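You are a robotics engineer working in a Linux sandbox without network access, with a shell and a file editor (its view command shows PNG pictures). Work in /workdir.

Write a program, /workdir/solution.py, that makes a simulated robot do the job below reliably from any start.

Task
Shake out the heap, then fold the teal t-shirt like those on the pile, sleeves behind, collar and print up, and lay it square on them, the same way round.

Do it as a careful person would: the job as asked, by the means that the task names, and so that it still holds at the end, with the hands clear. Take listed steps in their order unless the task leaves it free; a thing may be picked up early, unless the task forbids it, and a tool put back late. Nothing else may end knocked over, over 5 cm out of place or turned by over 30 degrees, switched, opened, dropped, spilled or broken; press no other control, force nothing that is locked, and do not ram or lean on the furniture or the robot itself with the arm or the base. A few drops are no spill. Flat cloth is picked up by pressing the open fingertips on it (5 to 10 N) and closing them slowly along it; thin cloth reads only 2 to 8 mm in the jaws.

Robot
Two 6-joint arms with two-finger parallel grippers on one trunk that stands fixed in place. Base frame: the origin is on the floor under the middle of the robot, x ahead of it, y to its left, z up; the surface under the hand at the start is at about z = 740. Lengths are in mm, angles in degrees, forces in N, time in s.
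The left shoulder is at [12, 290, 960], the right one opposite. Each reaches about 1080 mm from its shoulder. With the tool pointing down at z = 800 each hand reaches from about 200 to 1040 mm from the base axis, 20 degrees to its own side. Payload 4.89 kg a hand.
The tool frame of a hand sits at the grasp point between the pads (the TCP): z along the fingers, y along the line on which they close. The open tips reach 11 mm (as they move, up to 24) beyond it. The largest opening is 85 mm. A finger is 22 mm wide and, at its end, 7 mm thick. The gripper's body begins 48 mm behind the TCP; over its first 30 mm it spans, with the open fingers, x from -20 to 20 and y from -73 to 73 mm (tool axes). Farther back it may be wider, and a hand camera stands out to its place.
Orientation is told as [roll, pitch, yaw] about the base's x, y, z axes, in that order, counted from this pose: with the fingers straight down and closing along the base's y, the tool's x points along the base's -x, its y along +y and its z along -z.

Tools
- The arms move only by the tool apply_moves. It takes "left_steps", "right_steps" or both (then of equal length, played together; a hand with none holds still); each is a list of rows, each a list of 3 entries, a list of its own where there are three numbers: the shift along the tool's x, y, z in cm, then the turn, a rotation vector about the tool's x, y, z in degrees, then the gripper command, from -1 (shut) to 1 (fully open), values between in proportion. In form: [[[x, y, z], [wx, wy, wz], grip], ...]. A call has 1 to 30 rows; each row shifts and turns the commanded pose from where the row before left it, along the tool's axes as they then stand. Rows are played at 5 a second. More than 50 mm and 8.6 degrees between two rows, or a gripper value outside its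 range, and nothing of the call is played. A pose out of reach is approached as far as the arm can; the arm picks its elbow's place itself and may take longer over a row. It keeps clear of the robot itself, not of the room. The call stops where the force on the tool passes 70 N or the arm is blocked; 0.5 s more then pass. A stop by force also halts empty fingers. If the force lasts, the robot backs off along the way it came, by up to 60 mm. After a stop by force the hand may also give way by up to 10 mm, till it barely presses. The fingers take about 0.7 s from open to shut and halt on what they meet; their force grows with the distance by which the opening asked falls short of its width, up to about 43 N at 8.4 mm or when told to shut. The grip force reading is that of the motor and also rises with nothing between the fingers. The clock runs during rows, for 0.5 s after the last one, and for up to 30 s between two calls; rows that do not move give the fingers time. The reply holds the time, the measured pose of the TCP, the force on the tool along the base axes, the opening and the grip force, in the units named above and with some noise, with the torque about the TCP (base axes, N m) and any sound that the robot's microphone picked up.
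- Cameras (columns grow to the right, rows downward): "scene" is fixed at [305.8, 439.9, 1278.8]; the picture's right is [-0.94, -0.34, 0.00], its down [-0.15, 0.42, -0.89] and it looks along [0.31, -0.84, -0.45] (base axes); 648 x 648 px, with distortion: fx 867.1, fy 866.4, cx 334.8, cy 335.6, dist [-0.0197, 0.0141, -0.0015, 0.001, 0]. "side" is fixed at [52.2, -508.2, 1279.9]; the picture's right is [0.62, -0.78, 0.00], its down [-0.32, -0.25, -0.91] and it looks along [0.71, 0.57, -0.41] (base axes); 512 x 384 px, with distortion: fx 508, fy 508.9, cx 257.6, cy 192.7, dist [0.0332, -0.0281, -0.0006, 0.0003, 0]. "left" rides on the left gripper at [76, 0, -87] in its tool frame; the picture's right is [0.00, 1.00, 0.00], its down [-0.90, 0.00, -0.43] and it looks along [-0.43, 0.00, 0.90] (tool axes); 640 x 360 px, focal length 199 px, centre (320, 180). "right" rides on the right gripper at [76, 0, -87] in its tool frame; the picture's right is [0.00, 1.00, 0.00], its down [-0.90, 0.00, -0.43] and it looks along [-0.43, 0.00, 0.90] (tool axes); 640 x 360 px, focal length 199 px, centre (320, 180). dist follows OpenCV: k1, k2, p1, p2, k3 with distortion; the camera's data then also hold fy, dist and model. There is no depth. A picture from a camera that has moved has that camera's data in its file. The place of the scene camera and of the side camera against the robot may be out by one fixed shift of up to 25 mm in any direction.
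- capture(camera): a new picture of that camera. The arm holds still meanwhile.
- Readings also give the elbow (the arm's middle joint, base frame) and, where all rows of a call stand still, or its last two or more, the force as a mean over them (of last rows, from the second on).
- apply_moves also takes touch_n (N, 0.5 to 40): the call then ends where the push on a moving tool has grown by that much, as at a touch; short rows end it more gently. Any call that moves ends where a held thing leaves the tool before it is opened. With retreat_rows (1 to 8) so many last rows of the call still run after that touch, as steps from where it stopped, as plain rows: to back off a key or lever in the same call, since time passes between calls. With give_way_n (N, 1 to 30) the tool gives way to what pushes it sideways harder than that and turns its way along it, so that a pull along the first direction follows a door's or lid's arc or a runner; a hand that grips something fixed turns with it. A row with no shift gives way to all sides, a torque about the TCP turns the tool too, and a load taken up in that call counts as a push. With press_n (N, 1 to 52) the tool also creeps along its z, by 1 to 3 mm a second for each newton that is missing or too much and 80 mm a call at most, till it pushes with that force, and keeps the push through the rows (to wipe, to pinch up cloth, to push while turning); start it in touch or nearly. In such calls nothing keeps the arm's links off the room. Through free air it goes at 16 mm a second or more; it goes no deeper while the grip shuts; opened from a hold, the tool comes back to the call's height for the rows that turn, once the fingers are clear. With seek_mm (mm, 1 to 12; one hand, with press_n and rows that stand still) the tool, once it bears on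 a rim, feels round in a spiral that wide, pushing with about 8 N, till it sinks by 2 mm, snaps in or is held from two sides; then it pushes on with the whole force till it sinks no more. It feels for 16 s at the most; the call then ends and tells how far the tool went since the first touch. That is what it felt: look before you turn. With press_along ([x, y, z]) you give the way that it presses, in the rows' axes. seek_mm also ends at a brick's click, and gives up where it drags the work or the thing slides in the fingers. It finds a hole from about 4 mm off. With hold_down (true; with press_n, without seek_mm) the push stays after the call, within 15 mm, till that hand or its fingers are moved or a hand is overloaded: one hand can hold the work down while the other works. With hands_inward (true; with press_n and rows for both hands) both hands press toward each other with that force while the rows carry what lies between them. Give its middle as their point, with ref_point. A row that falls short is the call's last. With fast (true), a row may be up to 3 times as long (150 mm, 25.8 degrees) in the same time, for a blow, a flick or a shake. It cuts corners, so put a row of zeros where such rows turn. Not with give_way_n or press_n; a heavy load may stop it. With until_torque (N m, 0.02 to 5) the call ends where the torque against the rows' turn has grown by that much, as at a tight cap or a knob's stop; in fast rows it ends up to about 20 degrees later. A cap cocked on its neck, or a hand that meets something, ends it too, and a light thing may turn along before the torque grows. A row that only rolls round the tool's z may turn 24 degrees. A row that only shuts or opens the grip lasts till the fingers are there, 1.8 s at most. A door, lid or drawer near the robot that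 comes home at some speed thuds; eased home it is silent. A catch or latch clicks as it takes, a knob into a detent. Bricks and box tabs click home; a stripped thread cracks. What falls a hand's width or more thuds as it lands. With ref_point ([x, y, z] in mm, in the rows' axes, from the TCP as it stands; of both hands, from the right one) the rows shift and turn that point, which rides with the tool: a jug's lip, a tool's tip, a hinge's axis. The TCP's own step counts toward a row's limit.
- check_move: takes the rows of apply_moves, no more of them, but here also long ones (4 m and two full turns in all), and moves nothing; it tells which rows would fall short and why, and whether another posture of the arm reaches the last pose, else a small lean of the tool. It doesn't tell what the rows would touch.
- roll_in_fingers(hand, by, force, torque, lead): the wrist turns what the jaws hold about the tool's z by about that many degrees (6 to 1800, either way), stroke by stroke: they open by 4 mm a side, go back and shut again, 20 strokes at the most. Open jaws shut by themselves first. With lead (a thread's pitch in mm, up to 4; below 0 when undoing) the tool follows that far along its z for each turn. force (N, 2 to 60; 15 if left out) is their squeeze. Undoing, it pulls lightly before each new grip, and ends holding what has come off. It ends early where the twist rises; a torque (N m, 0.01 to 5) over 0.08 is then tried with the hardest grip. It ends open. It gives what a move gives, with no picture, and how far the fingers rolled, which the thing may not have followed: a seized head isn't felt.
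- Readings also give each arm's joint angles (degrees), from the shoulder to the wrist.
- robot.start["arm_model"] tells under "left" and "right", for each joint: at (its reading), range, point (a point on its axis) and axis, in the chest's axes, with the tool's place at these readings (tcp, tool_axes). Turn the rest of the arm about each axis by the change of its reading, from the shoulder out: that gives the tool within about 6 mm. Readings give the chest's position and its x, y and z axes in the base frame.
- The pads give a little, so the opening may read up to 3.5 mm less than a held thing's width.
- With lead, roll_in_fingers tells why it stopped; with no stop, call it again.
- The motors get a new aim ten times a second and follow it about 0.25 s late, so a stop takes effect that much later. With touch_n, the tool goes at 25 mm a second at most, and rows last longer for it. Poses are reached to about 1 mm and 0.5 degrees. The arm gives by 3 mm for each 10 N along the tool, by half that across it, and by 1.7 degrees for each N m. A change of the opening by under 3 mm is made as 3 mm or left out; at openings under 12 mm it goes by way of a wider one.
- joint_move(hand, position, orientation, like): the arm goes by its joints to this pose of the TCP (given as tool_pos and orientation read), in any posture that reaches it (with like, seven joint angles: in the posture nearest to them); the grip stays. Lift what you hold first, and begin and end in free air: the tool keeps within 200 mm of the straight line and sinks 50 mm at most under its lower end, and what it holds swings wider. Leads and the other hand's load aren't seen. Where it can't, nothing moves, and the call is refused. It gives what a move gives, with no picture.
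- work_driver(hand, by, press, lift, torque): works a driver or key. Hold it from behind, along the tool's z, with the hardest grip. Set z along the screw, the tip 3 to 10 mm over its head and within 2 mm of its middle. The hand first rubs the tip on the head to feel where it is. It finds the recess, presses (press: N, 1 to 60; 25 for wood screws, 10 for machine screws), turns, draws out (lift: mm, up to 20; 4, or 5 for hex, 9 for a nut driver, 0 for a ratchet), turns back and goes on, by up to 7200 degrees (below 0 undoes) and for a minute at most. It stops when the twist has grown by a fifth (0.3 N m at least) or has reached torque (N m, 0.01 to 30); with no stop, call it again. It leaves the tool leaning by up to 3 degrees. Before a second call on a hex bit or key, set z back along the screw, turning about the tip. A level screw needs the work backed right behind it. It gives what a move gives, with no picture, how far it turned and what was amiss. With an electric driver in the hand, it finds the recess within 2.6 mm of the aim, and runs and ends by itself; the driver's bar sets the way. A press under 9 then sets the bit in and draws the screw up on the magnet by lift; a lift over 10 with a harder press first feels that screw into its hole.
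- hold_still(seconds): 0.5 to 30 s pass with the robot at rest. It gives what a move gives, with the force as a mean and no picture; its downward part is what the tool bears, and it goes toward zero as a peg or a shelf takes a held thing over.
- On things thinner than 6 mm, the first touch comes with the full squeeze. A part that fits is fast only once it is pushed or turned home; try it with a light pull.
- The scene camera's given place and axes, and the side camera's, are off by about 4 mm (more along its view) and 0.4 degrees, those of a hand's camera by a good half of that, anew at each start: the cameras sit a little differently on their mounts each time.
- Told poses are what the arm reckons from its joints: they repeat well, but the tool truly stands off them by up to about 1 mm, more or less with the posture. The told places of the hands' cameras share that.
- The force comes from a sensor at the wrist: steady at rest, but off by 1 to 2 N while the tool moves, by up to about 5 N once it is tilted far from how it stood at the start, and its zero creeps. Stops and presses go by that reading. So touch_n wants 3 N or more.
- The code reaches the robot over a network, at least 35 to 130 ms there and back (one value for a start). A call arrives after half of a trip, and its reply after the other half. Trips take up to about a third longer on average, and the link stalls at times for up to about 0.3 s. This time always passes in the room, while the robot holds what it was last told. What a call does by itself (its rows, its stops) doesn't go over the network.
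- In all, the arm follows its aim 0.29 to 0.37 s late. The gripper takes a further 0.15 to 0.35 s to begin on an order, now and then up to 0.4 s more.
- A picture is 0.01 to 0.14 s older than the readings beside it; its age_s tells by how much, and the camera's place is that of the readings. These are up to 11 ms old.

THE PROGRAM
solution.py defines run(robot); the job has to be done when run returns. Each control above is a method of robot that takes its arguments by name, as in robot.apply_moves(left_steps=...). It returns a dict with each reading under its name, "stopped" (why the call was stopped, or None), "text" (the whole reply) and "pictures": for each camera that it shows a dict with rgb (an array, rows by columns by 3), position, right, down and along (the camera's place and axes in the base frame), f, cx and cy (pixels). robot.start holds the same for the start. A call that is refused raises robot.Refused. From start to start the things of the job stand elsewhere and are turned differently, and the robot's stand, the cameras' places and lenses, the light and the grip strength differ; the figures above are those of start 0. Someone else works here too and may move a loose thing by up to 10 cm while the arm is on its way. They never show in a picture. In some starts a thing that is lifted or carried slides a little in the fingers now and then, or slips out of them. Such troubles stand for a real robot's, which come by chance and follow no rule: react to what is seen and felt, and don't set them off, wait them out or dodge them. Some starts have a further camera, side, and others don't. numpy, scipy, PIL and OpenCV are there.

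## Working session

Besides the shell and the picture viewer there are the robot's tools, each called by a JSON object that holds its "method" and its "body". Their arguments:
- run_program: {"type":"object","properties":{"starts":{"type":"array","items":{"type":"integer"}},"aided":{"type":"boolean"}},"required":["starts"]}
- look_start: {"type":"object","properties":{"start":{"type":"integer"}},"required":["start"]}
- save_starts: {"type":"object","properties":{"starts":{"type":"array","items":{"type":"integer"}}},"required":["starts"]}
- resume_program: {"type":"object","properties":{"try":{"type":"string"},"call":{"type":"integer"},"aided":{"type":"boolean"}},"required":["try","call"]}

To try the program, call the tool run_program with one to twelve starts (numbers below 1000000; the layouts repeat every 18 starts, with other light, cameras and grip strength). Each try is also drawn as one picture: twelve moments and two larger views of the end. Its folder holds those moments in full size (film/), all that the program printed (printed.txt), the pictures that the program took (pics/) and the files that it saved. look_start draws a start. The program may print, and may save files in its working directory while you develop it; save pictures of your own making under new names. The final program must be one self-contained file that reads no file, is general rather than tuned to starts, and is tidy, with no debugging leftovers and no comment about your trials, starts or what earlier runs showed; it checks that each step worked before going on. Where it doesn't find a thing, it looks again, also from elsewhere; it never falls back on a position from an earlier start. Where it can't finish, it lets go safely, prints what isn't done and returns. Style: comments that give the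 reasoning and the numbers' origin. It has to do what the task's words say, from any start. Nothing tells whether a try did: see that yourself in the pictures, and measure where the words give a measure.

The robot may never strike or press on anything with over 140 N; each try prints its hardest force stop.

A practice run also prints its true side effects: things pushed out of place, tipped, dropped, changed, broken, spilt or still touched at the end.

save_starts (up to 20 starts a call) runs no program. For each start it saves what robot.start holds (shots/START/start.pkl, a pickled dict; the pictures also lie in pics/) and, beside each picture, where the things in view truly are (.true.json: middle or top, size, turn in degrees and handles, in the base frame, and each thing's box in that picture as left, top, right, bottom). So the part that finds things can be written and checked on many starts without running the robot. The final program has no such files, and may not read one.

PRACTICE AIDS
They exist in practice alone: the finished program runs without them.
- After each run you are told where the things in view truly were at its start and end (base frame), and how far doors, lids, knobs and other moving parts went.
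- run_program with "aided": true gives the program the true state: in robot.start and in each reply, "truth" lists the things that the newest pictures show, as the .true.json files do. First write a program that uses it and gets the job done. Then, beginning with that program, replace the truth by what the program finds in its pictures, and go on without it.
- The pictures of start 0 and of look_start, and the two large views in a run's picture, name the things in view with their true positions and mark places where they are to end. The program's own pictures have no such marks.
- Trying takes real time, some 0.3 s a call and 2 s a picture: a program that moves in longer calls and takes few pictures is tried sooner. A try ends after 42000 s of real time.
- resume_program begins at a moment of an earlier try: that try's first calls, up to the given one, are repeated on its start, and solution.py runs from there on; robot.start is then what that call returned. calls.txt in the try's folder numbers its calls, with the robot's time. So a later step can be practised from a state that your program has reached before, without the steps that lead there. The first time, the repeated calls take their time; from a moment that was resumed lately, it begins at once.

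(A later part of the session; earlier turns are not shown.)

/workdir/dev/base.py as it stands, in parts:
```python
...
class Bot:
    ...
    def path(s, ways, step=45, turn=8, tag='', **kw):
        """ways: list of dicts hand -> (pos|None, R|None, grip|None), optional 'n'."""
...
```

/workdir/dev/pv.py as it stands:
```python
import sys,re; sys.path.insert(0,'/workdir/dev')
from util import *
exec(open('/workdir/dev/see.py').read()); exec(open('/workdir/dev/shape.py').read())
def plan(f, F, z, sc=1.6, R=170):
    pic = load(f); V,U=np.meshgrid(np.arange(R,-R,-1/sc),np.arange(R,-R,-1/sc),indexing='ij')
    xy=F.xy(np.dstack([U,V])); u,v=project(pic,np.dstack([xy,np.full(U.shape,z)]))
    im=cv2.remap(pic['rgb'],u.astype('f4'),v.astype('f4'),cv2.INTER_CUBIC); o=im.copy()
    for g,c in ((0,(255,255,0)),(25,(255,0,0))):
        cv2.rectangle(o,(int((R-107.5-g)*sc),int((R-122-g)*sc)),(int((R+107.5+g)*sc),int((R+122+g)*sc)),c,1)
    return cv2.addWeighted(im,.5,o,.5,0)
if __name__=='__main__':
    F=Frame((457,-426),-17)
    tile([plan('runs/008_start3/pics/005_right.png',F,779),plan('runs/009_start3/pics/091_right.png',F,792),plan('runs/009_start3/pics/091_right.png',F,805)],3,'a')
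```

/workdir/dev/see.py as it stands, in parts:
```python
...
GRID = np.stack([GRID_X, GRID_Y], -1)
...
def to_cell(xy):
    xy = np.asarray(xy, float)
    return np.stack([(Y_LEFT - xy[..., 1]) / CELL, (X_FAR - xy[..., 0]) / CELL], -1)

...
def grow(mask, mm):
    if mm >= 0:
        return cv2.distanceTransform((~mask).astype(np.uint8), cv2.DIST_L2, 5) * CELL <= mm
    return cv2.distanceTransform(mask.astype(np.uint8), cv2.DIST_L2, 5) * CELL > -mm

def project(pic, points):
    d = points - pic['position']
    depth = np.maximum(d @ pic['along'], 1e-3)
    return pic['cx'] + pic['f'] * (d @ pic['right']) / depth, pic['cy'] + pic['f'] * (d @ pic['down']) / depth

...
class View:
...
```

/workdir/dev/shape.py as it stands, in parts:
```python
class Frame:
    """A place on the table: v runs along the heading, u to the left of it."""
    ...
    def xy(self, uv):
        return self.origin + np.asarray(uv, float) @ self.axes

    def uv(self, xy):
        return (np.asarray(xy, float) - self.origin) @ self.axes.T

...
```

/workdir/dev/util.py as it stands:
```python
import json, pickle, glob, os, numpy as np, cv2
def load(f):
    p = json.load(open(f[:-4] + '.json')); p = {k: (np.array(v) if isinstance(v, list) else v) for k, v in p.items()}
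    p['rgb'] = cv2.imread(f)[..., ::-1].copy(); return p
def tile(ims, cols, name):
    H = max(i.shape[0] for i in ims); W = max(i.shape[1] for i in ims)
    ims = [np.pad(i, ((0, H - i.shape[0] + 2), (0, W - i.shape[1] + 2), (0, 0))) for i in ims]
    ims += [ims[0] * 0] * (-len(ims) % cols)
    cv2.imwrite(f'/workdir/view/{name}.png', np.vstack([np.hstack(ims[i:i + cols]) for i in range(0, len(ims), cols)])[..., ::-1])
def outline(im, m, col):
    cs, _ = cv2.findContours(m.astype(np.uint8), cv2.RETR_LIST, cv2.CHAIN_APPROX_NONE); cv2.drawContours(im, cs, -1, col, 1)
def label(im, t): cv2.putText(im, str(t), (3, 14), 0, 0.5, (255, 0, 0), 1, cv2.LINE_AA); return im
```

View /workdir/view/a.png

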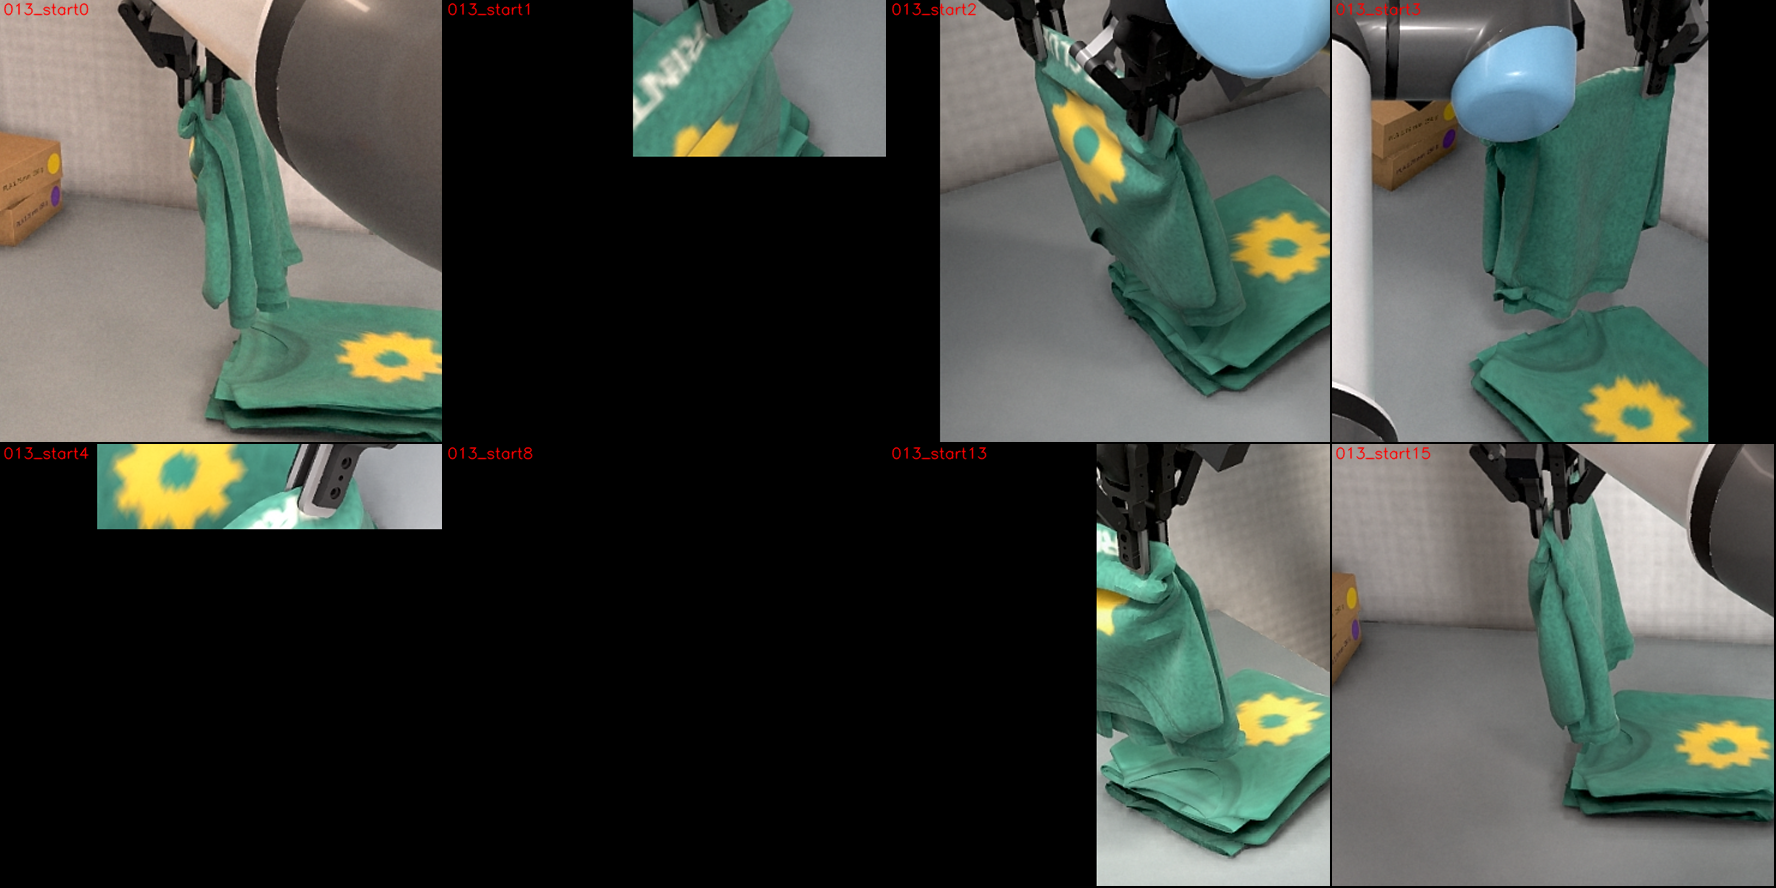

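```bash
cd /workdir; for d in runs/012_start* runs/013_start{0,1,2,3,4,8,13,15}; do if grep -q '^packet' $d/log.txt; then echo "== $d"; awk '/^packet/{f=1} f' $d/log.txt | grep -E "^packet|press_n|pic right|^end" | head -5 | cut -c1-210; fi; done; sed -n '/def fold_half/,$p' runs/012_start2/solution.py | head -50
```

```text
== runs/012_start15
packet L[103, 106, 105, None, None, None] R[-107, -108, -107, None, None, None] ends[[-16, -19, -2, -28, -17], [230, 225, 221, 214, 225]] top 777.0 neck [-5. 25.]
  [ 2900] t=155.3 {'press_n': 7.0}  | l [611, 93, 751] [0, 0, -89] F[-0.4, 0.8, 4.6] o3.6 | r [598, -55, 748] [0, 0, 91] F[1.1, -0.3, 6.3] o7.2
  pic right t=160.5 [[[531, -254, 787], [547, -464, 793], [552, -449, 926], [533, -315, 883]], [557, -392, 812]] 0.09 1046.0
  pic right t=168.8 [[[514, -274, 758], [540, -484, 789], [418, -456, 791], [464, -325, 792]], [535, -410, 786]] 0.3 819.0
end L[109, 123, 124, None, None, None] R[-103, -111, -114, None, None, None] ends[[15, 32, -1, 18, 2], [229, 228, 227, 226, 234]] top 819.0 neck [-24. 236.] [array([ -7., -27.])]
== runs/012_start2
packet L[106, 104, 103, None, None, None] R[-104, -106, -105, None, None, None] ends[[-33, -32, -27, -20, -20], [221, 218, 221, 224, 228]] top 776.0 neck [13. 23.]
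  [ 2774] t=143.5 {'press_n': 7.0}  | l [598, 73, 752] [0, 0, -89] F[-1.2, 0.1, 6.2] o6.9 | r [613, -76, 749] [0, 0, 91] F[0.3, 0.9, 5.6] o5.1
  pic right t=148.5 [[[582, -361, 790], [612, -508, 791], [613, -484, 904], [582, -357, 911]], [638, -389, 818]] 0.08 1046.0
  pic right t=155.8 [[[584, -347, 773], [621, -513, 770], [534, -506, 795], [500, -379, 796]], [607, -399, 774]] 0.28 824.0
end L[109, 102, 106, None, None, None] R[-101, -107, -116, None, None, None] ends[[14, 14, 10, 12, 11], [243, 245, 244, 254, 249]] top 824.0 neck [ 15. 259.] [array([10.,  8.])]
== runs/012_start6
packet L[107, 108, 105, None, None, None] R[-103, -104, -103, None, None, None] ends[[-27, -25, -16, -27, -26], [223, 219, 220, 217, 226]] top 775.0 neck [ 4. 26.]
  [ 2577] t=136.6 {'press_n': 7.0}  | l [602, 181, 751] [0, 0, -89] F[-0.9, -0.2, 6.5] o6.0 | r [610, 33, 748] [0, 0, 91] F[-1.3, 0.5, 5.9] o6.8
  pic right t=141.9 [[[626, -228, 784], [628, -358, 783], [626, -364, 907], [632, -215, 918]], [669, -296, 818]] 0.08 1041.0
  pic right t=149.3 [[[634, -224, 799], [634, -365, 791], [523, -364, 792], [512, -216, 794]], [617, -298, 810]] 0.29 818.0
end L[97, 103, 112, None, None, None] R[-105, -107, -108, None, None, None] ends[[14, 26, 28, 27, 13], [246, 244, 240, 245, 241]] top 818.0 neck [ -4. 239.] [array([ -4., -29.])]
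== runs/013_start0
packet L[108, 107, 104, None, None, None] R[-102, -103, -102, None, None, None] ends[[-26, -26, -16, -17, -13], [226, 214, 220, 219, 227]] top 778.0 neck [10. 27.]
  [ 2751] t=139.3 {'press_n': 7.0}  | l [580, 81, 749] [0, 0, -90] F[-0.2, -1.6, 7.1] o9.3 | r [585, -67, 748] [0, 0, 90] F[0.0, 0.9, 6.6] o8.0
  pic right t=144.5 [[[593, -396, 824], [614, -459, 816], [638, -470, 972], [621, -387, 969]], [621, -410, 847]] 0.09 1057.0
  pic right t=152.5 [[[571, -400, 789], [585, -464, 793], [452, -504, 804], [432, -422, 803]], [558, -418, 800]] 0.25 815.0
end L[96, 96, 91, None, None, None] R[-101, -107, -90, None, None, None] ends[[-32, -29, -23, -24, -28], [217, 219, 216, 214, 210]] top 815.0 neck [  4. 171.] [array([  1., -89.])]
== runs/013_start1
packet L[111, 112, 109, None, None, None] R[-99, -100, -100, None, None, None] ends[[-20, -24, -30, -29, -30], [222, 205, 207, 205, 225]] top 778.0 neck [14. 31.]
  [ 2730] t=144.3 {'press_n': 7.0}  | l [588, 271, 751] [0, 0, -92] F[-0.9, 0.0, 7.4] o8.9 | r [592, 123, 748] [0, 0, 88] F[-1.1, 1.7, 8.0] o9.2
  pic right t=151.1 [[[523, -150, 829], [545, -239, 804], [555, -239, 963], [518, -131, 966]], [546, -194, 848]] 0.1 1048.0
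  pic right t=159.7 [[[481, -167, 805], [524, -239, 787], [393, -300, 791], [349, -199, 795]], [481, -216, 804]] 0.24 824.0
end L[94, 98, 90, None, None, None] R[-101, -101, -88, None, None, None] ends[[-21, -22, -25, -25, -26], [217, 219, 217, 214, 210]] top 824.0 neck [  5. 176.] [array([ -1., -91.])]
== runs/013_start2
packet L[99, 102, 99, None, None, None] R[-94, -95, -96, None, None, None] ends[[-25, -23, -21, -21, -22], [227, 219, 220, 218, 228]] top 776.0 neck [ 4. 24.]
  [ 2586] t=141.7 {'press_n': 7.0}  | l [602, 97, 748] [0, 0, -97] F[-1.4, -1.6, 7.4] o8.7 | r [581, -48, 749] [0, 0, 83] F[-0.8, 1.4, 8.6] o9.3
  pic right t=146.9 [[[574, -362, 805], [597, -500, 803], [573, -415, 952], [594, -423, 949]], [598, -418, 837]] 0.08 1054.0
  pic right t=155.1 [[[554, -358, 790], [589, -502, 792], [434, -447, 786], [438, -469, 791]], [541, -427, 788]] 0.28 814.0
end L[105, 109, 101, None, None, None] R[-94, -106, -101, None, None, None] ends[[-23, -18, -14, -19, -24], [217, 219, 216, 213, 212]] top 814.0 neck [  4. 188.] [array([  2., -77.])]
== runs/013_start3
packet L[103, 105, 99, None, None, None] R[-103, -110, -107, None, None, None] ends[[-6, -23, -23, -21, -15], [220, 201, 205, 211, 229]] top 790.0 neck [19. 38.]
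  [ 2747] t=139.4 {'press_n': 7.0}  | l [575, 63, 751] [0, 0, -92] F[-1.1, 0.1, 7.4] o8.1 | r [597, -84, 748] [0, 0, 88] F[-1.1, -0.1, 7.2] o8.7
  pic right t=144.9 [[[556, -421, 829], [550, -502, 813], [557, -520, 973], [596, -394, 979]], [579, -455, 856]] 0.1 1055.0
  pic right t=152.0 [[[529, -414, 790], [524, -493, 795], [379, -459, 797], [411, -334, 794]], [510, -434, 805]] 0.25 835.0
end L[93, 96, 88, None, None, None] R[-106, -107, -91, None, None, None] ends[[-20, -20, -19, -24, -26], [216, 219, 216, 214, 211]] top 835.0 neck [ 14. 171.] [array([  4., -82.])]
== runs/013_start4
packet L[101, 100, 95, None, None, None] R[-105, -110, -107, None, None, None] ends[[-14, -35, -2, -32, -21], [215, 193, 196, 198, 219]] top 780.0 neck [ 5. 29.]
  [ 2869] t=150.7 {'press_n': 7.0}  | l [695, 73, 750] [0, 0, -89] F[1.2, -1.8, 7.8] o7.6 | r [702, -73, 748] [0, 0, 91] F[-0.9, -0.5, 7.5] o9.6
  pic right t=155.8 [[[783, -452, 801], [790, -566, 799], [794, -561, 955], [784, -467, 942]], [807, -517, 843]] 0.09 1047.0
  pic right t=164.1 [[[745, -432, 796], [768, -564, 801], [634, -587, 794], [633, -494, 787]], [730, -521, 792]] 0.29 825.0
end L[103, 111, 112, None, None, None] R[-107, -116, -95, None, None, None] ends[[-12, -8, -14, -16, -20], [217, 219, 216, 215, 212]] top 825.0 neck [ -8. 182.] [array([ -0., -71.])]
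== runs/013_start8
packet L[102, 103, 101, None, None, None] R[-100, -112, -109, None, None, None] ends[[-9, -6, -9, -6, -13], [230, 228, 230, 227, 239]] top 774.0 neck [ 4. 29.]
  [ 2709] t=157.6 {'press_n': 7.0}  | l [620, 273, 750] [0, 0, -101] F[-1.9, -1.9, 8.7] o7.2 | r [594, 128, 748] [0, 0, 79] F[1.0, 0.8, 7.1] o6.8
  pic right t=163.1 [[[572, -263, 810], [503, -377, 802], [550, -293, 917], [562, -312, 934]], [568, -314, 825]] 0.1 1051.0
  pic right t=171.6 [[[556, -249, 797], [498, -379, 792], [448, -244, 788], [435, -253, 797]], [532, -292, 795]] 0.28 823.0
end L[93, 101, 88, None, None, None] R[-105, -120, -98, None, None, None] ends[[10, 7, 9, -9, -8], [208, 219, 207, 211, 205]] top 823.0 neck [ -3. 205.] []
== runs/013_start13
packet L[111, 110, 105, None, None, None] R[-99, -102, -101, None, None, None] ends[[-28, -32, -5, -34, -28], [226, 211, 207, 206, 224]] top 779.0 neck [14. 32.]
  [ 2671] t=139.1 {'press_n': 7.0}  | l [610, 206, 750] [0, 0, -91] F[-0.5, 0.3, 9.3] o9.6 | r [602, 62, 750] [0, 0, 89] F[-1.2, 1.5, 7.6] o8.7
  pic right t=144.4 [[[663, -235, 823], [691, -327, 816], [694, -291, 976], [667, -203, 985]], [684, -263, 862]] 0.09 1055.0
  pic right t=152.9 [[[630, -246, 797], [660, -333, 787], [510, -339, 792], [477, -256, 791]], [610, -283, 804]] 0.26 815.0
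end L[96, 98, 92, None, None, None] R[-106, -110, -90, None, None, None] ends[[-33, -30, -19, -35, -37], [218, 219, 217, 215, 211]] top 815.0 neck [ -1. 159.] [array([  -5., -103.])]
== runs/013_start15
packet L[97, 99, 97, None, None, None] R[-97, -101, -101, None, None, None] ends[[-4, -18, -2, -28, -18], [224, 212, 212, 208, 224]] top 776.0 neck [-6. 30.]
  [ 2934] t=157.6 {'press_n': 7.0}  | l [586, 94, 749] [0, 0, -90] F[0.1, -1.6, 8.7] o8.5 | r [584, -50, 749] [0, 0, 90] F[1.5, 2.2, 6.5] o6.8
  pic right t=162.8 [[[533, -316, 806], [539, -493, 804], [534, -377, 884], [547, -413, 943]], [561, -381, 821]] 0.09 1051.0
  pic right t=170.2 [[[509, -321, 791], [511, -501, 760], [443, -371, 792], [392, -414, 790]], [513, -373, 788]] 0.27 826.0
end L[95, 105, 88, None, None, None] R[-103, -119, -112, None, None, None] ends[[-16, 2, -17, -14, -9], [216, 218, 215, 214, 211]] top 826.0 neck [ 13. 214.] [array([  3., -48.])]
    def fold_half(self, strip, mask):
        outline = Outline(mask, strip)
        hem = {h: outline.end(1, 70 * SIDE[h]) for h in HANDS}
        half = max(72, np.mean([SIDE[h] * outline.side(SIDE[h], hem[h] - 28) for h in HANDS]) - 20)
        collar = min(outline.end(-1, u) for u in (55, -55))
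        deeper = self.grasp({h: (strip.xy((half * SIDE[h], hem[h] - 20)), strip.angle) for h in HANDS}, {h: -strip.axes[1] for h in HANDS}, 40, thick=8)
        ends = {h: strip.xy((half * SIDE[h], collar + V['hem'] + 1.5 * deeper)) for h in HANDS}
        self.turn_over(ends, -strip.axes[1], {h: 30 for h in HANDS}, {h: 26 for h in HANDS}, 0.7, 20)

    # ---- stacking
    def stack(self, strip):
        a = self.arms
        self.locate_pile(self.pile.origin)
        mask = self.see_shirt(strip.xy((0, 110)), 1050, height=TABLE_Z + 15)
        outline, pile = Outline(mask, strip), self.pile
        say('packet', profile(outline)) #DEV
        fold = {h: outline.end(1, 72 * SIDE[h]) for h in HANDS}
        v = np.mean(list(fold.values()))
        left, right = (outline.side(s, v - 40) for s in (1, -1))
        size = np.ptp(outline.uv, axis=0)
        if not (size[0] < 250 and 215 < size[1] < 310 and left - right > 175 and mask.sum() * CELL ** 2 > 0.78 * size.prod()):
            raise Trouble('the half fold is not square')
        u = (left + right) / 2
        self.grasp({h: (strip.xy((u + 75 * SIDE[h], fold[h] - V['inset'])), strip.angle) for h in HANDS}, {h: -strip.axes[1] for h in HANDS}, V['carry'], thick=16)
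        at = self.pair()
        a.move(at(strip.xy((u, v - 50)), 850, strip.angle), at(strip.xy((u, v - 130)), PILE_Z + 270, strip.angle), step=60)
        self.check_hold()
        a.move(at(pile.xy((0, 135)), PILE_Z + 245, pile.angle, aside=10), {'rows': 4}, step=55)
        self.check_hold()
        lean = V['turn']
        say('lean', lean); a.picture('right'); a.picture('scene') #DEV
        a.move(at(pile.xy((0, -55)), PILE_Z + 55, pile.angle, lean, aside=22), at(pile.xy((0, -92)), PILE_Z + 26, pile.angle, lean, aside=22), step=50)
        self.let_go(opening=V['release'])
        a.move({h: pose(a.tip(h)[:2] + [60, 150 * (h == 'left')], 950) for h in HANDS}, step=100)
        view = View([self.look_at_pile(pile.origin)], PILE_Z + 18)
        show(view, 'end', TRUTH['own_corners'] + [TRUTH['neck']] if TRUTH else [], [pile.xy(FOLDED.corners)]); a.picture('scene') #DEV
        say('end', profile(Outline(view.largest(view.cloth), Frame(pile.xy((0, -120)), pile.angle))), [pile.uv(g).round() for g in gears(view)]) #DEV

@guarded #DEV
def run(robot):
    choose(robot) #DEV
    job = Job(robot)
    strip, mask = job.fold_sides(*job.spread(job.survey()))
    job.fold_half(strip, mask)
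    job.stack(strip)
    print('done') #DEV
```

```bash
cd /workdir; cat > dev/hm.py <<'E'
import sys,re; sys.path.insert(0,'/workdir/dev')
from pv import *
def height(files,F,R=160,sc=1.0,zs=np.arange(738,845,1.5)):
    pics=[load(f) for f in files]; V,U=np.meshgrid(np.arange(R,-R,-1/sc),np.arange(R,-R,-1/sc),indexing='ij'); xy=F.xy(np.dstack([U,V])); S=[]
    G=[cv2.cvtColor(p['rgb'],cv2.COLOR_RGB2GRAY).astype('f4') for p in pics]; G=[cv2.GaussianBlur(g,(0,0),0.6)-cv2.GaussianBlur(g,(0,0),3) for g in G]
    B=lambda a:cv2.GaussianBlur(a,(0,0),7*sc)
    for z in zs:
        W=[]
        for p,g in zip(pics,G):
            u,v=project(p,np.dstack([xy,np.full(U.shape,z)])); w=cv2.remap(g,u.astype('f4'),v.astype('f4'),cv2.INTER_CUBIC); W.append(w/np.sqrt(cv2.GaussianBlur(w*w,(0,0),4*sc)+1))
        S.append(sum(B(a*b) for i,a in enumerate(W) for b in W[:i]))
    S=np.array(S); return zs[S.argmax(0)],S.max(0)
if __name__=='__main__':
  ims=[]
  for d in sys.argv[2:]:
    log=open(d+'/log.txt').read(); m=re.findall(r"^pile \[\s*(\S+)\s+(\S+)\s*\] (\S+) \S+ truth (\[.*?\]|None) (\S+)",log,re.M)[-1]
    F=Frame(eval(m[3])[:2],float(m[4])+90) if m[3]!='None' else Frame([float(m[0]),float(m[1])],float(m[2])+1)
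    r=sorted(glob.glob(d+'/pics/*_right.png')); k=int(os.environ.get('K',0)); r=r[len(r)-3-k:len(r)-k]
    h,s=height(r,F); im=cv2.applyColorMap(((h-770)*255/60).clip(0,255).astype('u1'),cv2.COLORMAP_TURBO)[...,::-1].copy()
    ims+=[label(plan(r[0],F,800,1.0,160),d[5:]),im]
    print(d,'u=0:',h[60:280:20,160].round(),' v=0:',h[160,70:260:20].round())
  tile(ims,int(sys.argv[1]),'a')
E
K=3 python3 dev/hm.py 6 runs/013_start{0,1,2,3,4,13}; cat shots/0/pics/*scene*.true.json 2>/dev/null | head -60
```

```text
runs/013_start0 u=0: [764. 788. 796. 802. 806. 806. 806. 807. 808. 807. 802.]  v=0: [796. 802. 806. 808. 808. 804. 804. 810. 810. 806.]
runs/013_start1 u=0: [760. 777. 798. 801. 801. 806. 807. 808. 810. 807. 806.]  v=0: [816. 814. 818. 816. 808. 804. 804. 802. 800. 801.]
runs/013_start2 u=0: [776. 788. 786. 788. 792. 804. 808. 813. 807. 806. 801.]  v=0: [800. 798. 800. 802. 804. 801. 798. 798. 800. 807.]
runs/013_start3 u=0: [756. 780. 801. 804. 804. 808. 810. 816. 806. 808. 810.]  v=0: [810. 808. 806. 810. 810. 804. 804. 806. 806. 804.]
runs/013_start4 u=0: [786. 790. 790. 789. 798. 807. 808. 813. 810. 802. 813.]  v=0: [804. 804. 801. 800. 806. 806. 802. 800. 798. 800.]
runs/013_start13 u=0: [778. 786. 794. 804. 807. 806. 810. 813. 816. 816. 813.]  v=0: [772. 807. 810. 807. 806. 806. 804. 804. 804. 807.]
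{"time_s": 0.0, "things": [{"name": "teal t-shirt", "centre": [637.0, -92.0, 775.0], "corners": [[520.0, -113.0, 743.0], [720.0, -149.0, 799.0], [726.0, -54.0, 770.0], [571.0, 12.0, 745.0]], "top_z": 842.0, "own_corners": [[684.0, -138.0, 741.0], [620.0, -110.0, 741.0], [603.0, 9.0, 741.0], [662.0, -54.0, 741.0]], "lies_open": 0.17, "neck": [651.0, -69.0, 816.0], "box": [81, 439, 328, 668]}, {"name": "folded teal t-shirt", "centre": [505.0, -430.0, 771.0], "size": [215.0, 244.0, 21.0], "yaw": -80.0, "tilt": 0, "foot_top_z": [761.0, 781.0], "box": [325, 334, 541, 437]}, {"name": "folded teal t-shirt", "centre": [517.0, -418.0, 750.0], "size": [215.0, 244.0, 21.0], "yaw": -83.0, "tilt": 0, "foot_top_z": [738.0, 762.0], "box": [316, 371, 529, 459]}]}
```

View /workdir/view/a.png

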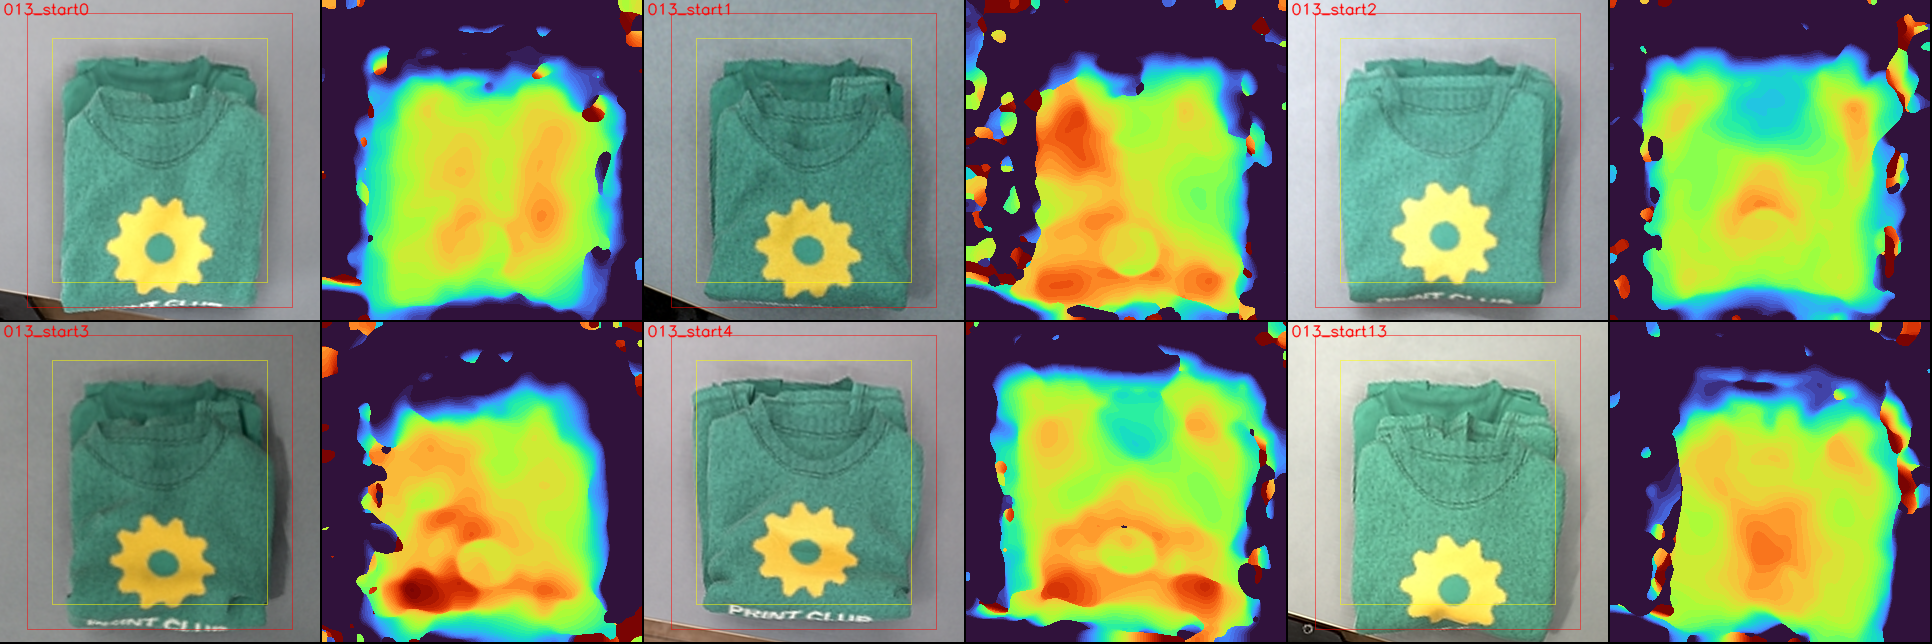

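```bash
cd /workdir; ls shots | wc -l; ls shots | tr '\n' ' '; cat > dev/t9.py <<'E'
import sys; sys.path.insert(0,'/workdir/dev')
from pv import *
d='runs/013_start8/pics/'; fs=sorted(glob.glob(d+'*_right.png')); ims=[]
for f in (fs[2],fs[-1]):
    p=load(f); v=View([p],779); im=v.rgb.clip(0,255).astype('u1'); o=im.copy(); outline(o,v.teal,(0,0,255)); outline(o,v.yellow,(255,0,0))
    c=to_cell((438,-255)).astype(int); cut=lambda a:cv2.resize(a[c[1]-100:c[1]+100,c[0]-100:c[0]+100],None,fx=2,fy=2)
    ims+=[p['rgb'],cut(im),cut(o)]
    for q in ((400,-240),(420,-240),(380,-225),(480,-270),(620,-250)):
        k=to_cell(q).astype(int); print(q,v.rgb[k[1]-2:k[1]+3,k[0]-2:k[0]+3].mean((0,1)).round())
tile(ims,3,'a')
E
python3 dev/t9.py
```

```text
18
0 1 10 11 12 13 14 15 16 17 2 3 4 5 6 7 8 9 (400, -240) [156. 200. 138.]
(420, -240) [141. 189. 135.]
(380, -225) [0. 0. 0.]
(480, -270) [ 66. 126. 107.]
(620, -250) [179. 178. 178.]
(400, -240) [239. 244. 152.]
(420, -240) [203. 225. 145.]
(380, -225) [232. 238. 146.]
(480, -270) [111. 175. 153.]
(620, -250) [195. 196. 195.]
```

View /workdir/view/a.png

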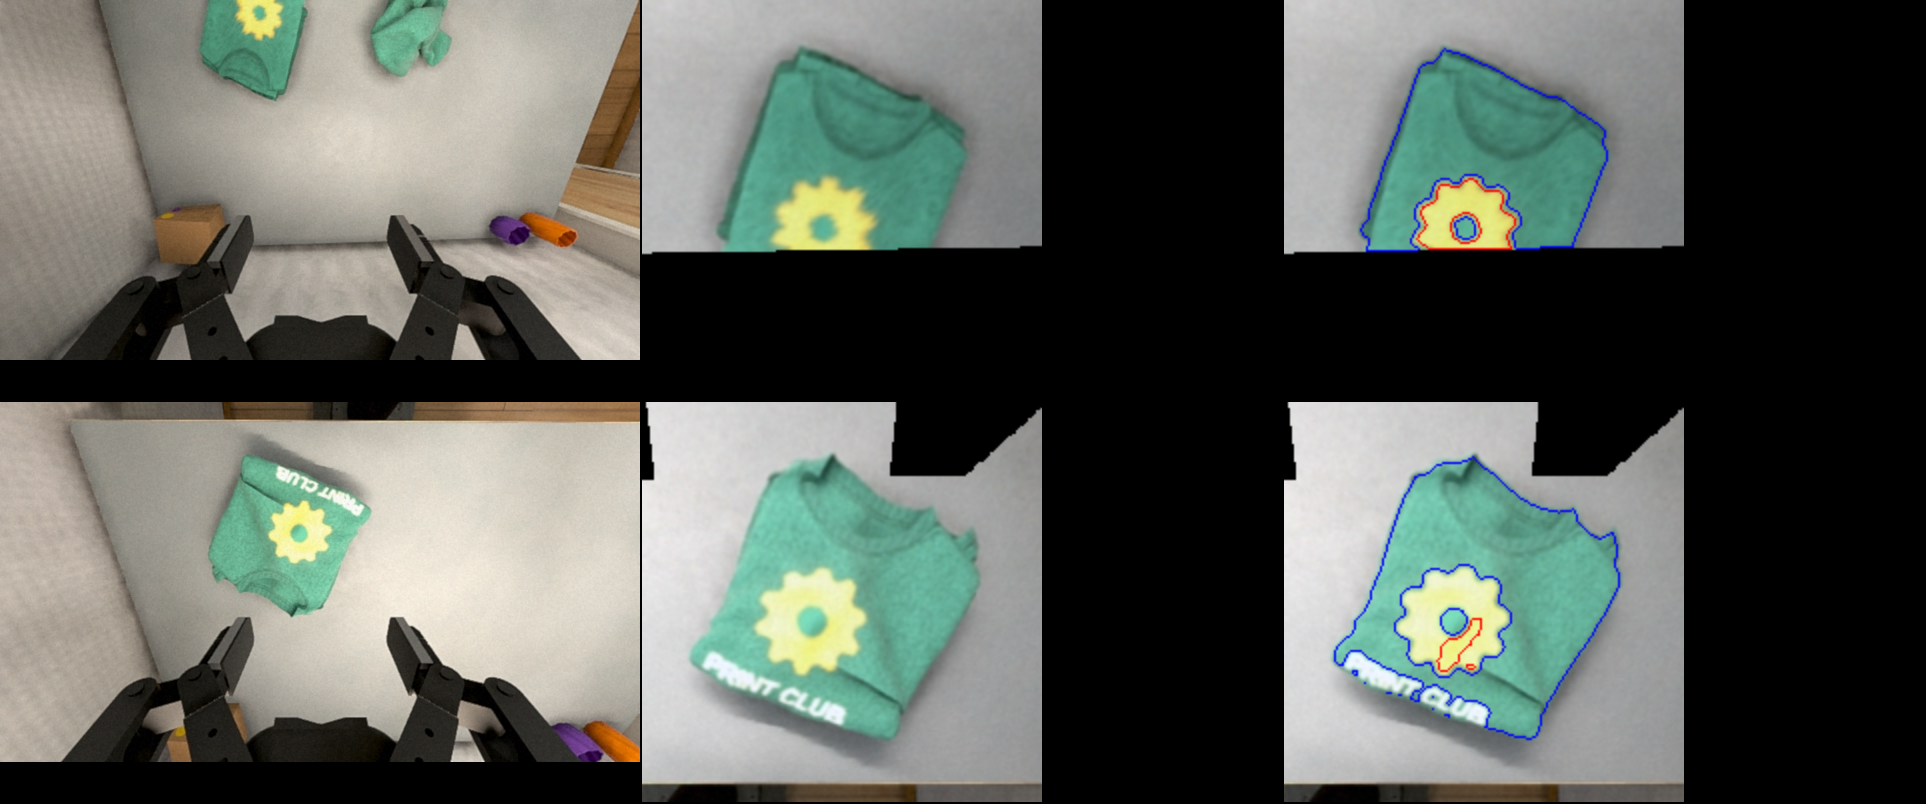

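{"method": "save_starts", "body": {"starts": [18,19,20,21,22,23,24,25,26,27,28,29,30,31,32,33,34,35,36,37]}}

```text
shots/18: start.pkl, pics/000_scene.true.json, pics/000_right.true.json, pics/000_left.true.json, pics/000_side.true.json
shots/19: start.pkl, pics/000_scene.true.json, pics/000_right.true.json, pics/000_left.true.json, pics/000_side.true.json
shots/20: start.pkl, pics/000_scene.true.json, pics/000_right.true.json, pics/000_left.true.json, pics/000_side.true.json
shots/21: start.pkl, pics/000_scene.true.json, pics/000_right.true.json, pics/000_left.true.json, pics/000_side.true.json
shots/22: start.pkl, pics/000_scene.true.json, pics/000_right.true.json, pics/000_left.true.json, pics/000_side.true.json
shots/23: start.pkl, pics/000_scene.true.json, pics/000_right.true.json, pics/000_left.true.json, pics/000_side.true.json
shots/24: start.pkl, pics/000_scene.true.json, pics/000_right.true.json, pics/000_left.true.json, pics/000_side.true.json
shots/25: start.pkl, pics/000_scene.true.json, pics/000_right.true.json, pics/000_left.true.json, pics/000_side.true.json
shots/26: start.pkl, pics/000_scene.true.json, pics/000_right.true.json, pics/000_left.true.json, pics/000_side.true.json
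shots/27: start.pkl, pics/000_scene.true.json, pics/000_right.true.json, pics/000_left.true.json, pics/000_side.true.json
shots/28: start.pkl, pics/000_scene.true.json, pics/000_right.true.json, pics/000_left.true.json, pics/000_side.true.json
shots/29: start.pkl, pics/000_scene.true.json, pics/000_right.true.json, pics/000_left.true.json, pics/000_side.true.json
shots/30: start.pkl, pics/000_scene.true.json, pics/000_right.true.json, pics/000_left.true.json, pics/000_side.true.json
shots/31: start.pkl, pics/000_scene.true.json, pics/000_right.true.json, pics/000_left.true.json, pics/000_side.true.json
shots/32: start.pkl, pics/000_scene.true.json, pics/000_right.true.json, pics/000_left.true.json, pics/000_side.true.json
shots/33: start.pkl, pics/000_scene.true.json, pics/000_right.true.json, pics/000_left.true.json, pics/000_side.true.json
shots/34: start.pkl, pics/000_scene.true.json, pics/000_right.true.json, pics/000_left.true.json, pics/000_side.true.json
shots/35: start.pkl, pics/000_scene.true.json, pics/000_right.true.json, pics/000_left.true.json, pics/000_side.true.json
shots/36: start.pkl, pics/000_scene.true.json, pics/000_right.true.json, pics/000_left.true.json, pics/000_side.true.json
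shots/37: start.pkl, pics/000_scene.true.json, pics/000_right.true.json, pics/000_left.true.json, pics/000_side.true.json
```

```bash
cd /workdir; ls shots/0 shots/0/pics; ls runs | tr '\n' ' '
```

```text
shots/0:
pics
start.pkl

shots/0/pics:
000_left.json
000_left.png
000_left.true.json
000_right.json
000_right.png
000_right.true.json
000_scene.json
000_scene.png
000_scene.true.json
000_side.json
000_side.png
000_side.true.json
002_start0 003_start0 003_start12 003_start13 003_start14 005_start0 005_start1 005_start10 005_start11 005_start12 005_start13 005_start14 005_start2 005_start3 005_start5 005_start6 005_start9 006_start0 006_start1 006_start10 006_start12 006_start13 006_start17 006_start2 006_start3 006_start4 006_start5 006_start6 006_start9 007_start1 007_start13 007_start17 007_start2 007_start4 007_start9 008_start0 008_start1 008_start10 008_start12 008_start13 008_start17 008_start2 008_start3 008_start4 008_start5 008_start6 008_start9 009_start3 010_start3 011_start1 011_start12 011_start13 011_start16 011_start17 011_start4 011_start5 011_start6 012_start0 012_start1 012_start13 012_start15 012_start16 012_start2 012_start3 012_start4 012_start5 012_start6 012_start8 012_start9 013_start0 013_start1 013_start13 013_start15 013_start16 013_start2 013_start3 013_start4 013_start5 013_start6 013_start8 013_start9 
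```

```bash
cd /workdir; cat > dev/t10.py <<'E'
import sys; sys.path.insert(0,'/workdir/dev')
from pv import *
# colour statistics: heap and pile in the start pictures of the hands, and the close pile look of the runs
rows=[]; ims=[]
def stats(f,P):
    p=load(f); v=View([p],779); F=Frame(P['centre'][:2],P['yaw']+90); uv=F.uv(GRID)
    r,g,b=np.moveaxis(cv2.GaussianBlur(v.rgb,(0,0),0.7)+1,-1,0); d=np.linalg.norm(uv-(4,-43),axis=-1)
    ring=(d>22)&(d<36)&v.seen; body=(abs(uv[...,0])<80)&(uv[...,1]>20)&(uv[...,1]<85)&v.seen
    tab=(abs(uv[...,0])>150)&(abs(uv[...,0])<190)&(abs(uv[...,1])<100)&v.seen&~grow(v.cloth,15)
    if ring.sum()<300 or body.sum()<500: return
    Y=(g-b)/(g+b); T=(g-r)/(g+r); q=lambda a,m,k:np.percentile(a[m],k)
    print(f[:30].ljust(30),'gear Y %.2f %.2f r/g %.2f %.2f | teal T %.2f %.2f Y %.2f %.2f g %.0f | table T %.2f Y %.2f g %.0f'%(q(Y,ring,15),q(Y,ring,50),q(r/g,ring,15),q(r/g,ring,90),q(T,body,2),q(T,body,50),q(Y,body,2),q(Y,body,98),q(g,body,50),q(T,tab,98),q(Y,tab,98),q(g,tab,50)))
for k in range(38):
    T=json.load(open(f'shots/{k}/pics/000_scene.true.json'))['things']+json.load(open(f'shots/{k}/pics/000_right.true.json'))['things']
    P=[t for t in T if t['name'].startswith('folded') and t['centre'][2]>760]
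    if P: stats(f'shots/{k}/pics/000_right.png',P[0])
for d in sorted(glob.glob('runs/013_*')):
    m=re.findall(r"^pile .* truth (\[.*?\]) (\S+)",open(d+'/log.txt').read(),re.M)[0]
    stats(sorted(glob.glob(d+'/pics/*_right.png'))[2],dict(centre=eval(m[0]),yaw=float(m[1])))
E
python3 dev/t10.py; ls runs/013_start8/pics/*right.png | head -5
```

```text
shots/0/pics/000_right.png     gear Y 0.42 0.44 r/g 1.09 1.18 | teal T 0.30 0.31 Y 0.07 0.08 g 150 | table T 0.01 Y 0.00 g 161
shots/1/pics/000_right.png     gear Y 0.46 0.47 r/g 1.18 1.23 | teal T 0.30 0.32 Y 0.07 0.08 g 150 | table T 0.01 Y 0.00 g 149
shots/2/pics/000_right.png     gear Y 0.35 0.40 r/g 1.03 1.21 | teal T 0.30 0.31 Y 0.06 0.08 g 161 | table T 0.01 Y 0.01 g 149
shots/4/pics/000_right.png     gear Y 0.38 0.42 r/g 1.07 1.16 | teal T 0.24 0.28 Y 0.05 0.07 g 152 | table T 0.02 Y -0.00 g 171
shots/5/pics/000_right.png     gear Y 0.46 0.55 r/g 1.20 1.27 | teal T 0.31 0.33 Y 0.07 0.08 g 112 | table T 0.01 Y 0.01 g 127
shots/6/pics/000_right.png     gear Y 0.39 0.40 r/g 1.10 1.14 | teal T 0.30 0.31 Y 0.07 0.08 g 130 | table T 0.01 Y 0.01 g 133
shots/7/pics/000_right.png     gear Y 0.47 0.48 r/g 1.22 1.28 | teal T 0.30 0.31 Y 0.07 0.08 g 147 | table T 0.01 Y 0.01 g 154
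shots/8/pics/000_right.png     gear Y 0.30 0.34 r/g 0.99 1.10 | teal T 0.28 0.29 Y 0.07 0.08 g 166 | table T 0.01 Y 0.01 g 201
shots/10/pics/000_right.png    gear Y 0.50 0.53 r/g 1.19 1.24 | teal T 0.31 0.32 Y 0.07 0.08 g 123 | table T 0.01 Y 0.00 g 141
shots/11/pics/000_right.png    gear Y 0.40 0.43 r/g 1.09 1.14 | teal T 0.29 0.31 Y 0.07 0.08 g 150 | table T 0.01 Y 0.01 g 159
shots/12/pics/000_right.png    gear Y 0.42 0.43 r/g 1.13 1.18 | teal T 0.28 0.31 Y 0.07 0.08 g 142 | table T 0.01 Y 0.01 g 141
shots/13/pics/000_right.png    gear Y 0.35 0.36 r/g 1.00 1.05 | teal T 0.30 0.31 Y 0.07 0.08 g 172 | table T 0.01 Y 0.00 g 168
shots/14/pics/000_right.png    gear Y 0.30 0.32 r/g 0.99 1.00 | teal T 0.29 0.30 Y 0.07 0.08 g 182 | table T 0.01 Y 0.01 g 179
shots/16/pics/000_right.png    gear Y 0.43 0.43 r/g 1.12 1.17 | teal T 0.29 0.31 Y 0.07 0.08 g 154 | table T 0.01 Y 0.01 g 171
shots/17/pics/000_right.png    gear Y 0.51 0.53 r/g 1.26 1.28 | teal T 0.29 0.32 Y 0.07 0.08 g 110 | table T 0.01 Y 0.01 g 114
shots/18/pics/000_right.png    gear Y 0.44 0.47 r/g 1.10 1.21 | teal T 0.29 0.31 Y 0.07 0.08 g 148 | table T 0.01 Y 0.01 g 152
shots/19/pics/000_right.png    gear Y 0.44 0.46 r/g 1.10 1.17 | teal T 0.30 0.31 Y 0.07 0.08 g 158 | table T 0.01 Y 0.00 g 148
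shots/22/pics/000_right.png    gear Y 0.31 0.33 r/g 1.02 1.04 | teal T 0.29 0.30 Y 0.07 0.08 g 165 | table T 0.01 Y 0.00 g 162
shots/23/pics/000_right.png    gear Y 0.40 0.42 r/g 0.96 0.97 | teal T 0.27 0.29 Y 0.07 0.08 g 169 | table T 0.01 Y 0.01 g 184
shots/24/pics/000_right.png    gear Y 0.38 0.40 r/g 1.05 1.10 | teal T 0.30 0.31 Y 0.07 0.08 g 155 | table T 0.01 Y 0.00 g 170
shots/25/pics/000_right.png    gear Y 0.43 0.47 r/g 1.15 1.28 | teal T 0.30 0.31 Y 0.07 0.08 g 137 | table T 0.01 Y 0.00 g 161
shots/26/pics/000_right.png    gear Y 0.43 0.44 r/g 1.15 1.21 | teal T 0.31 0.32 Y 0.07 0.08 g 132 | table T 0.01 Y 0.00 g 153
shots/27/pics/000_right.png    gear Y 0.44 0.45 r/g 1.16 1.22 | teal T 0.30 0.31 Y 0.07 0.08 g 142 | table T 0.01 Y 0.00 g 139
shots/28/pics/000_right.png    gear Y 0.35 0.36 r/g 1.05 1.10 | teal T 0.29 0.30 Y 0.06 0.07 g 160 | table T 0.01 Y 0.00 g 160
shots/29/pics/000_right.png    gear Y 0.43 0.44 r/g 1.14 1.20 | teal T 0.30 0.31 Y 0.07 0.08 g 146 | table T 0.01 Y 0.00 g 152
shots/30/pics/000_right.png    gear Y 0.41 0.42 r/g 1.09 1.14 | teal T 0.29 0.31 Y 0.07 0.08 g 155 | table T 0.01 Y 0.00 g 155
shots/31/pics/000_right.png    gear Y 0.23 0.24 r/g 0.98 0.99 | teal T 0.28 0.30 Y 0.06 0.08 g 198 | table T 0.01 Y 0.00 g 190
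shots/34/pics/000_right.png    gear Y 0.47 0.50 r/g 1.21 1.28 | teal T 0.32 0.33 Y 0.07 0.08 g 111 | table T 0.01 Y 0.01 g 114
shots/35/pics/000_right.png    gear Y 0.35 0.36 r/g 1.04 1.07 | teal T 0.27 0.30 Y 0.06 0.08 g 157 | table T 0.01 Y 0.01 g 177
shots/36/pics/000_right.png    gear Y 0.26 0.28 r/g 0.99 0.99 | teal T 0.29 0.30 Y 0.07 0.08 g 182 | table T 0.01 Y 0.00 g 186
shots/37/pics/000_right.png    gear Y 0.39 0.40 r/g 1.09 1.14 | teal T 0.30 0.31 Y 0.07 0.08 g 151 | table T 0.01 Y 0.00 g 146
runs/013_start0/pics/005_right gear Y 0.41 0.44 r/g 1.11 1.20 | teal T 0.30 0.31 Y 0.07 0.08 g 147 | table T 0.01 Y 0.00 g 166
runs/013_start1/pics/005_right gear Y 0.46 0.48 r/g 1.20 1.25 | teal T 0.30 0.32 Y 0.07 0.08 g 147 | table T 0.01 Y 0.01 g 151
runs/013_start13/pics/005_righ gear Y 0.28 0.30 r/g 0.99 0.99 | teal T 0.29 0.30 Y 0.06 0.08 g 184 | table T 0.01 Y 0.00 g 182
runs/013_start15/pics/005_righ gear Y 0.51 0.54 r/g 1.22 1.25 | teal T 0.33 0.34 Y 0.07 0.08 g 108 | table T 0.02 Y 0.00 g 121
runs/013_start16/pics/005_righ gear Y 0.43 0.44 r/g 1.15 1.20 | teal T 0.30 0.31 Y 0.07 0.08 g 149 | table T 0.01 Y 0.01 g 167
runs/013_start2/pics/005_right gear Y 0.28 0.29 r/g 1.02 1.02 | teal T 0.29 0.30 Y 0.06 0.07 g 186 | table T 0.01 Y 0.00 g 225
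runs/013_start3/pics/005_right gear Y 0.51 0.54 r/g 1.24 1.27 | teal T 0.31 0.33 Y 0.07 0.08 g 125 | table T 0.01 Y 0.01 g 130
runs/013_start4/pics/005_right gear Y 0.40 0.41 r/g 1.09 1.13 | teal T 0.30 0.31 Y 0.07 0.08 g 139 | table T 0.01 Y 0.00 g 140
runs/013_start5/pics/005_right gear Y 0.51 0.56 r/g 1.23 1.27 | teal T 0.33 0.34 Y 0.07 0.09 g 104 | table T 0.01 Y 0.01 g 117
runs/013_start6/pics/005_right gear Y 0.38 0.39 r/g 1.08 1.12 | teal T 0.30 0.31 Y 0.07 0.08 g 135 | table T 0.01 Y 0.01 g 139
runs/013_start8/pics/006_right gear Y 0.26 0.29 r/g 0.98 1.00 | teal T 0.29 0.31 Y 0.07 0.09 g 142 | table T 0.02 Y 0.01 g 182
runs/013_start9/pics/005_right gear Y 0.37 0.38 r/g 1.07 1.12 | teal T 0.29 0.31 Y 0.07 0.08 g 151 | table T 0.01 Y 0.00 g 182
runs/013_start8/pics/000_right.png
runs/013_start8/pics/003_right.png
runs/013_start8/pics/006_right.png
runs/013_start8/pics/009_right.png
runs/013_start8/pics/012_right.png
```

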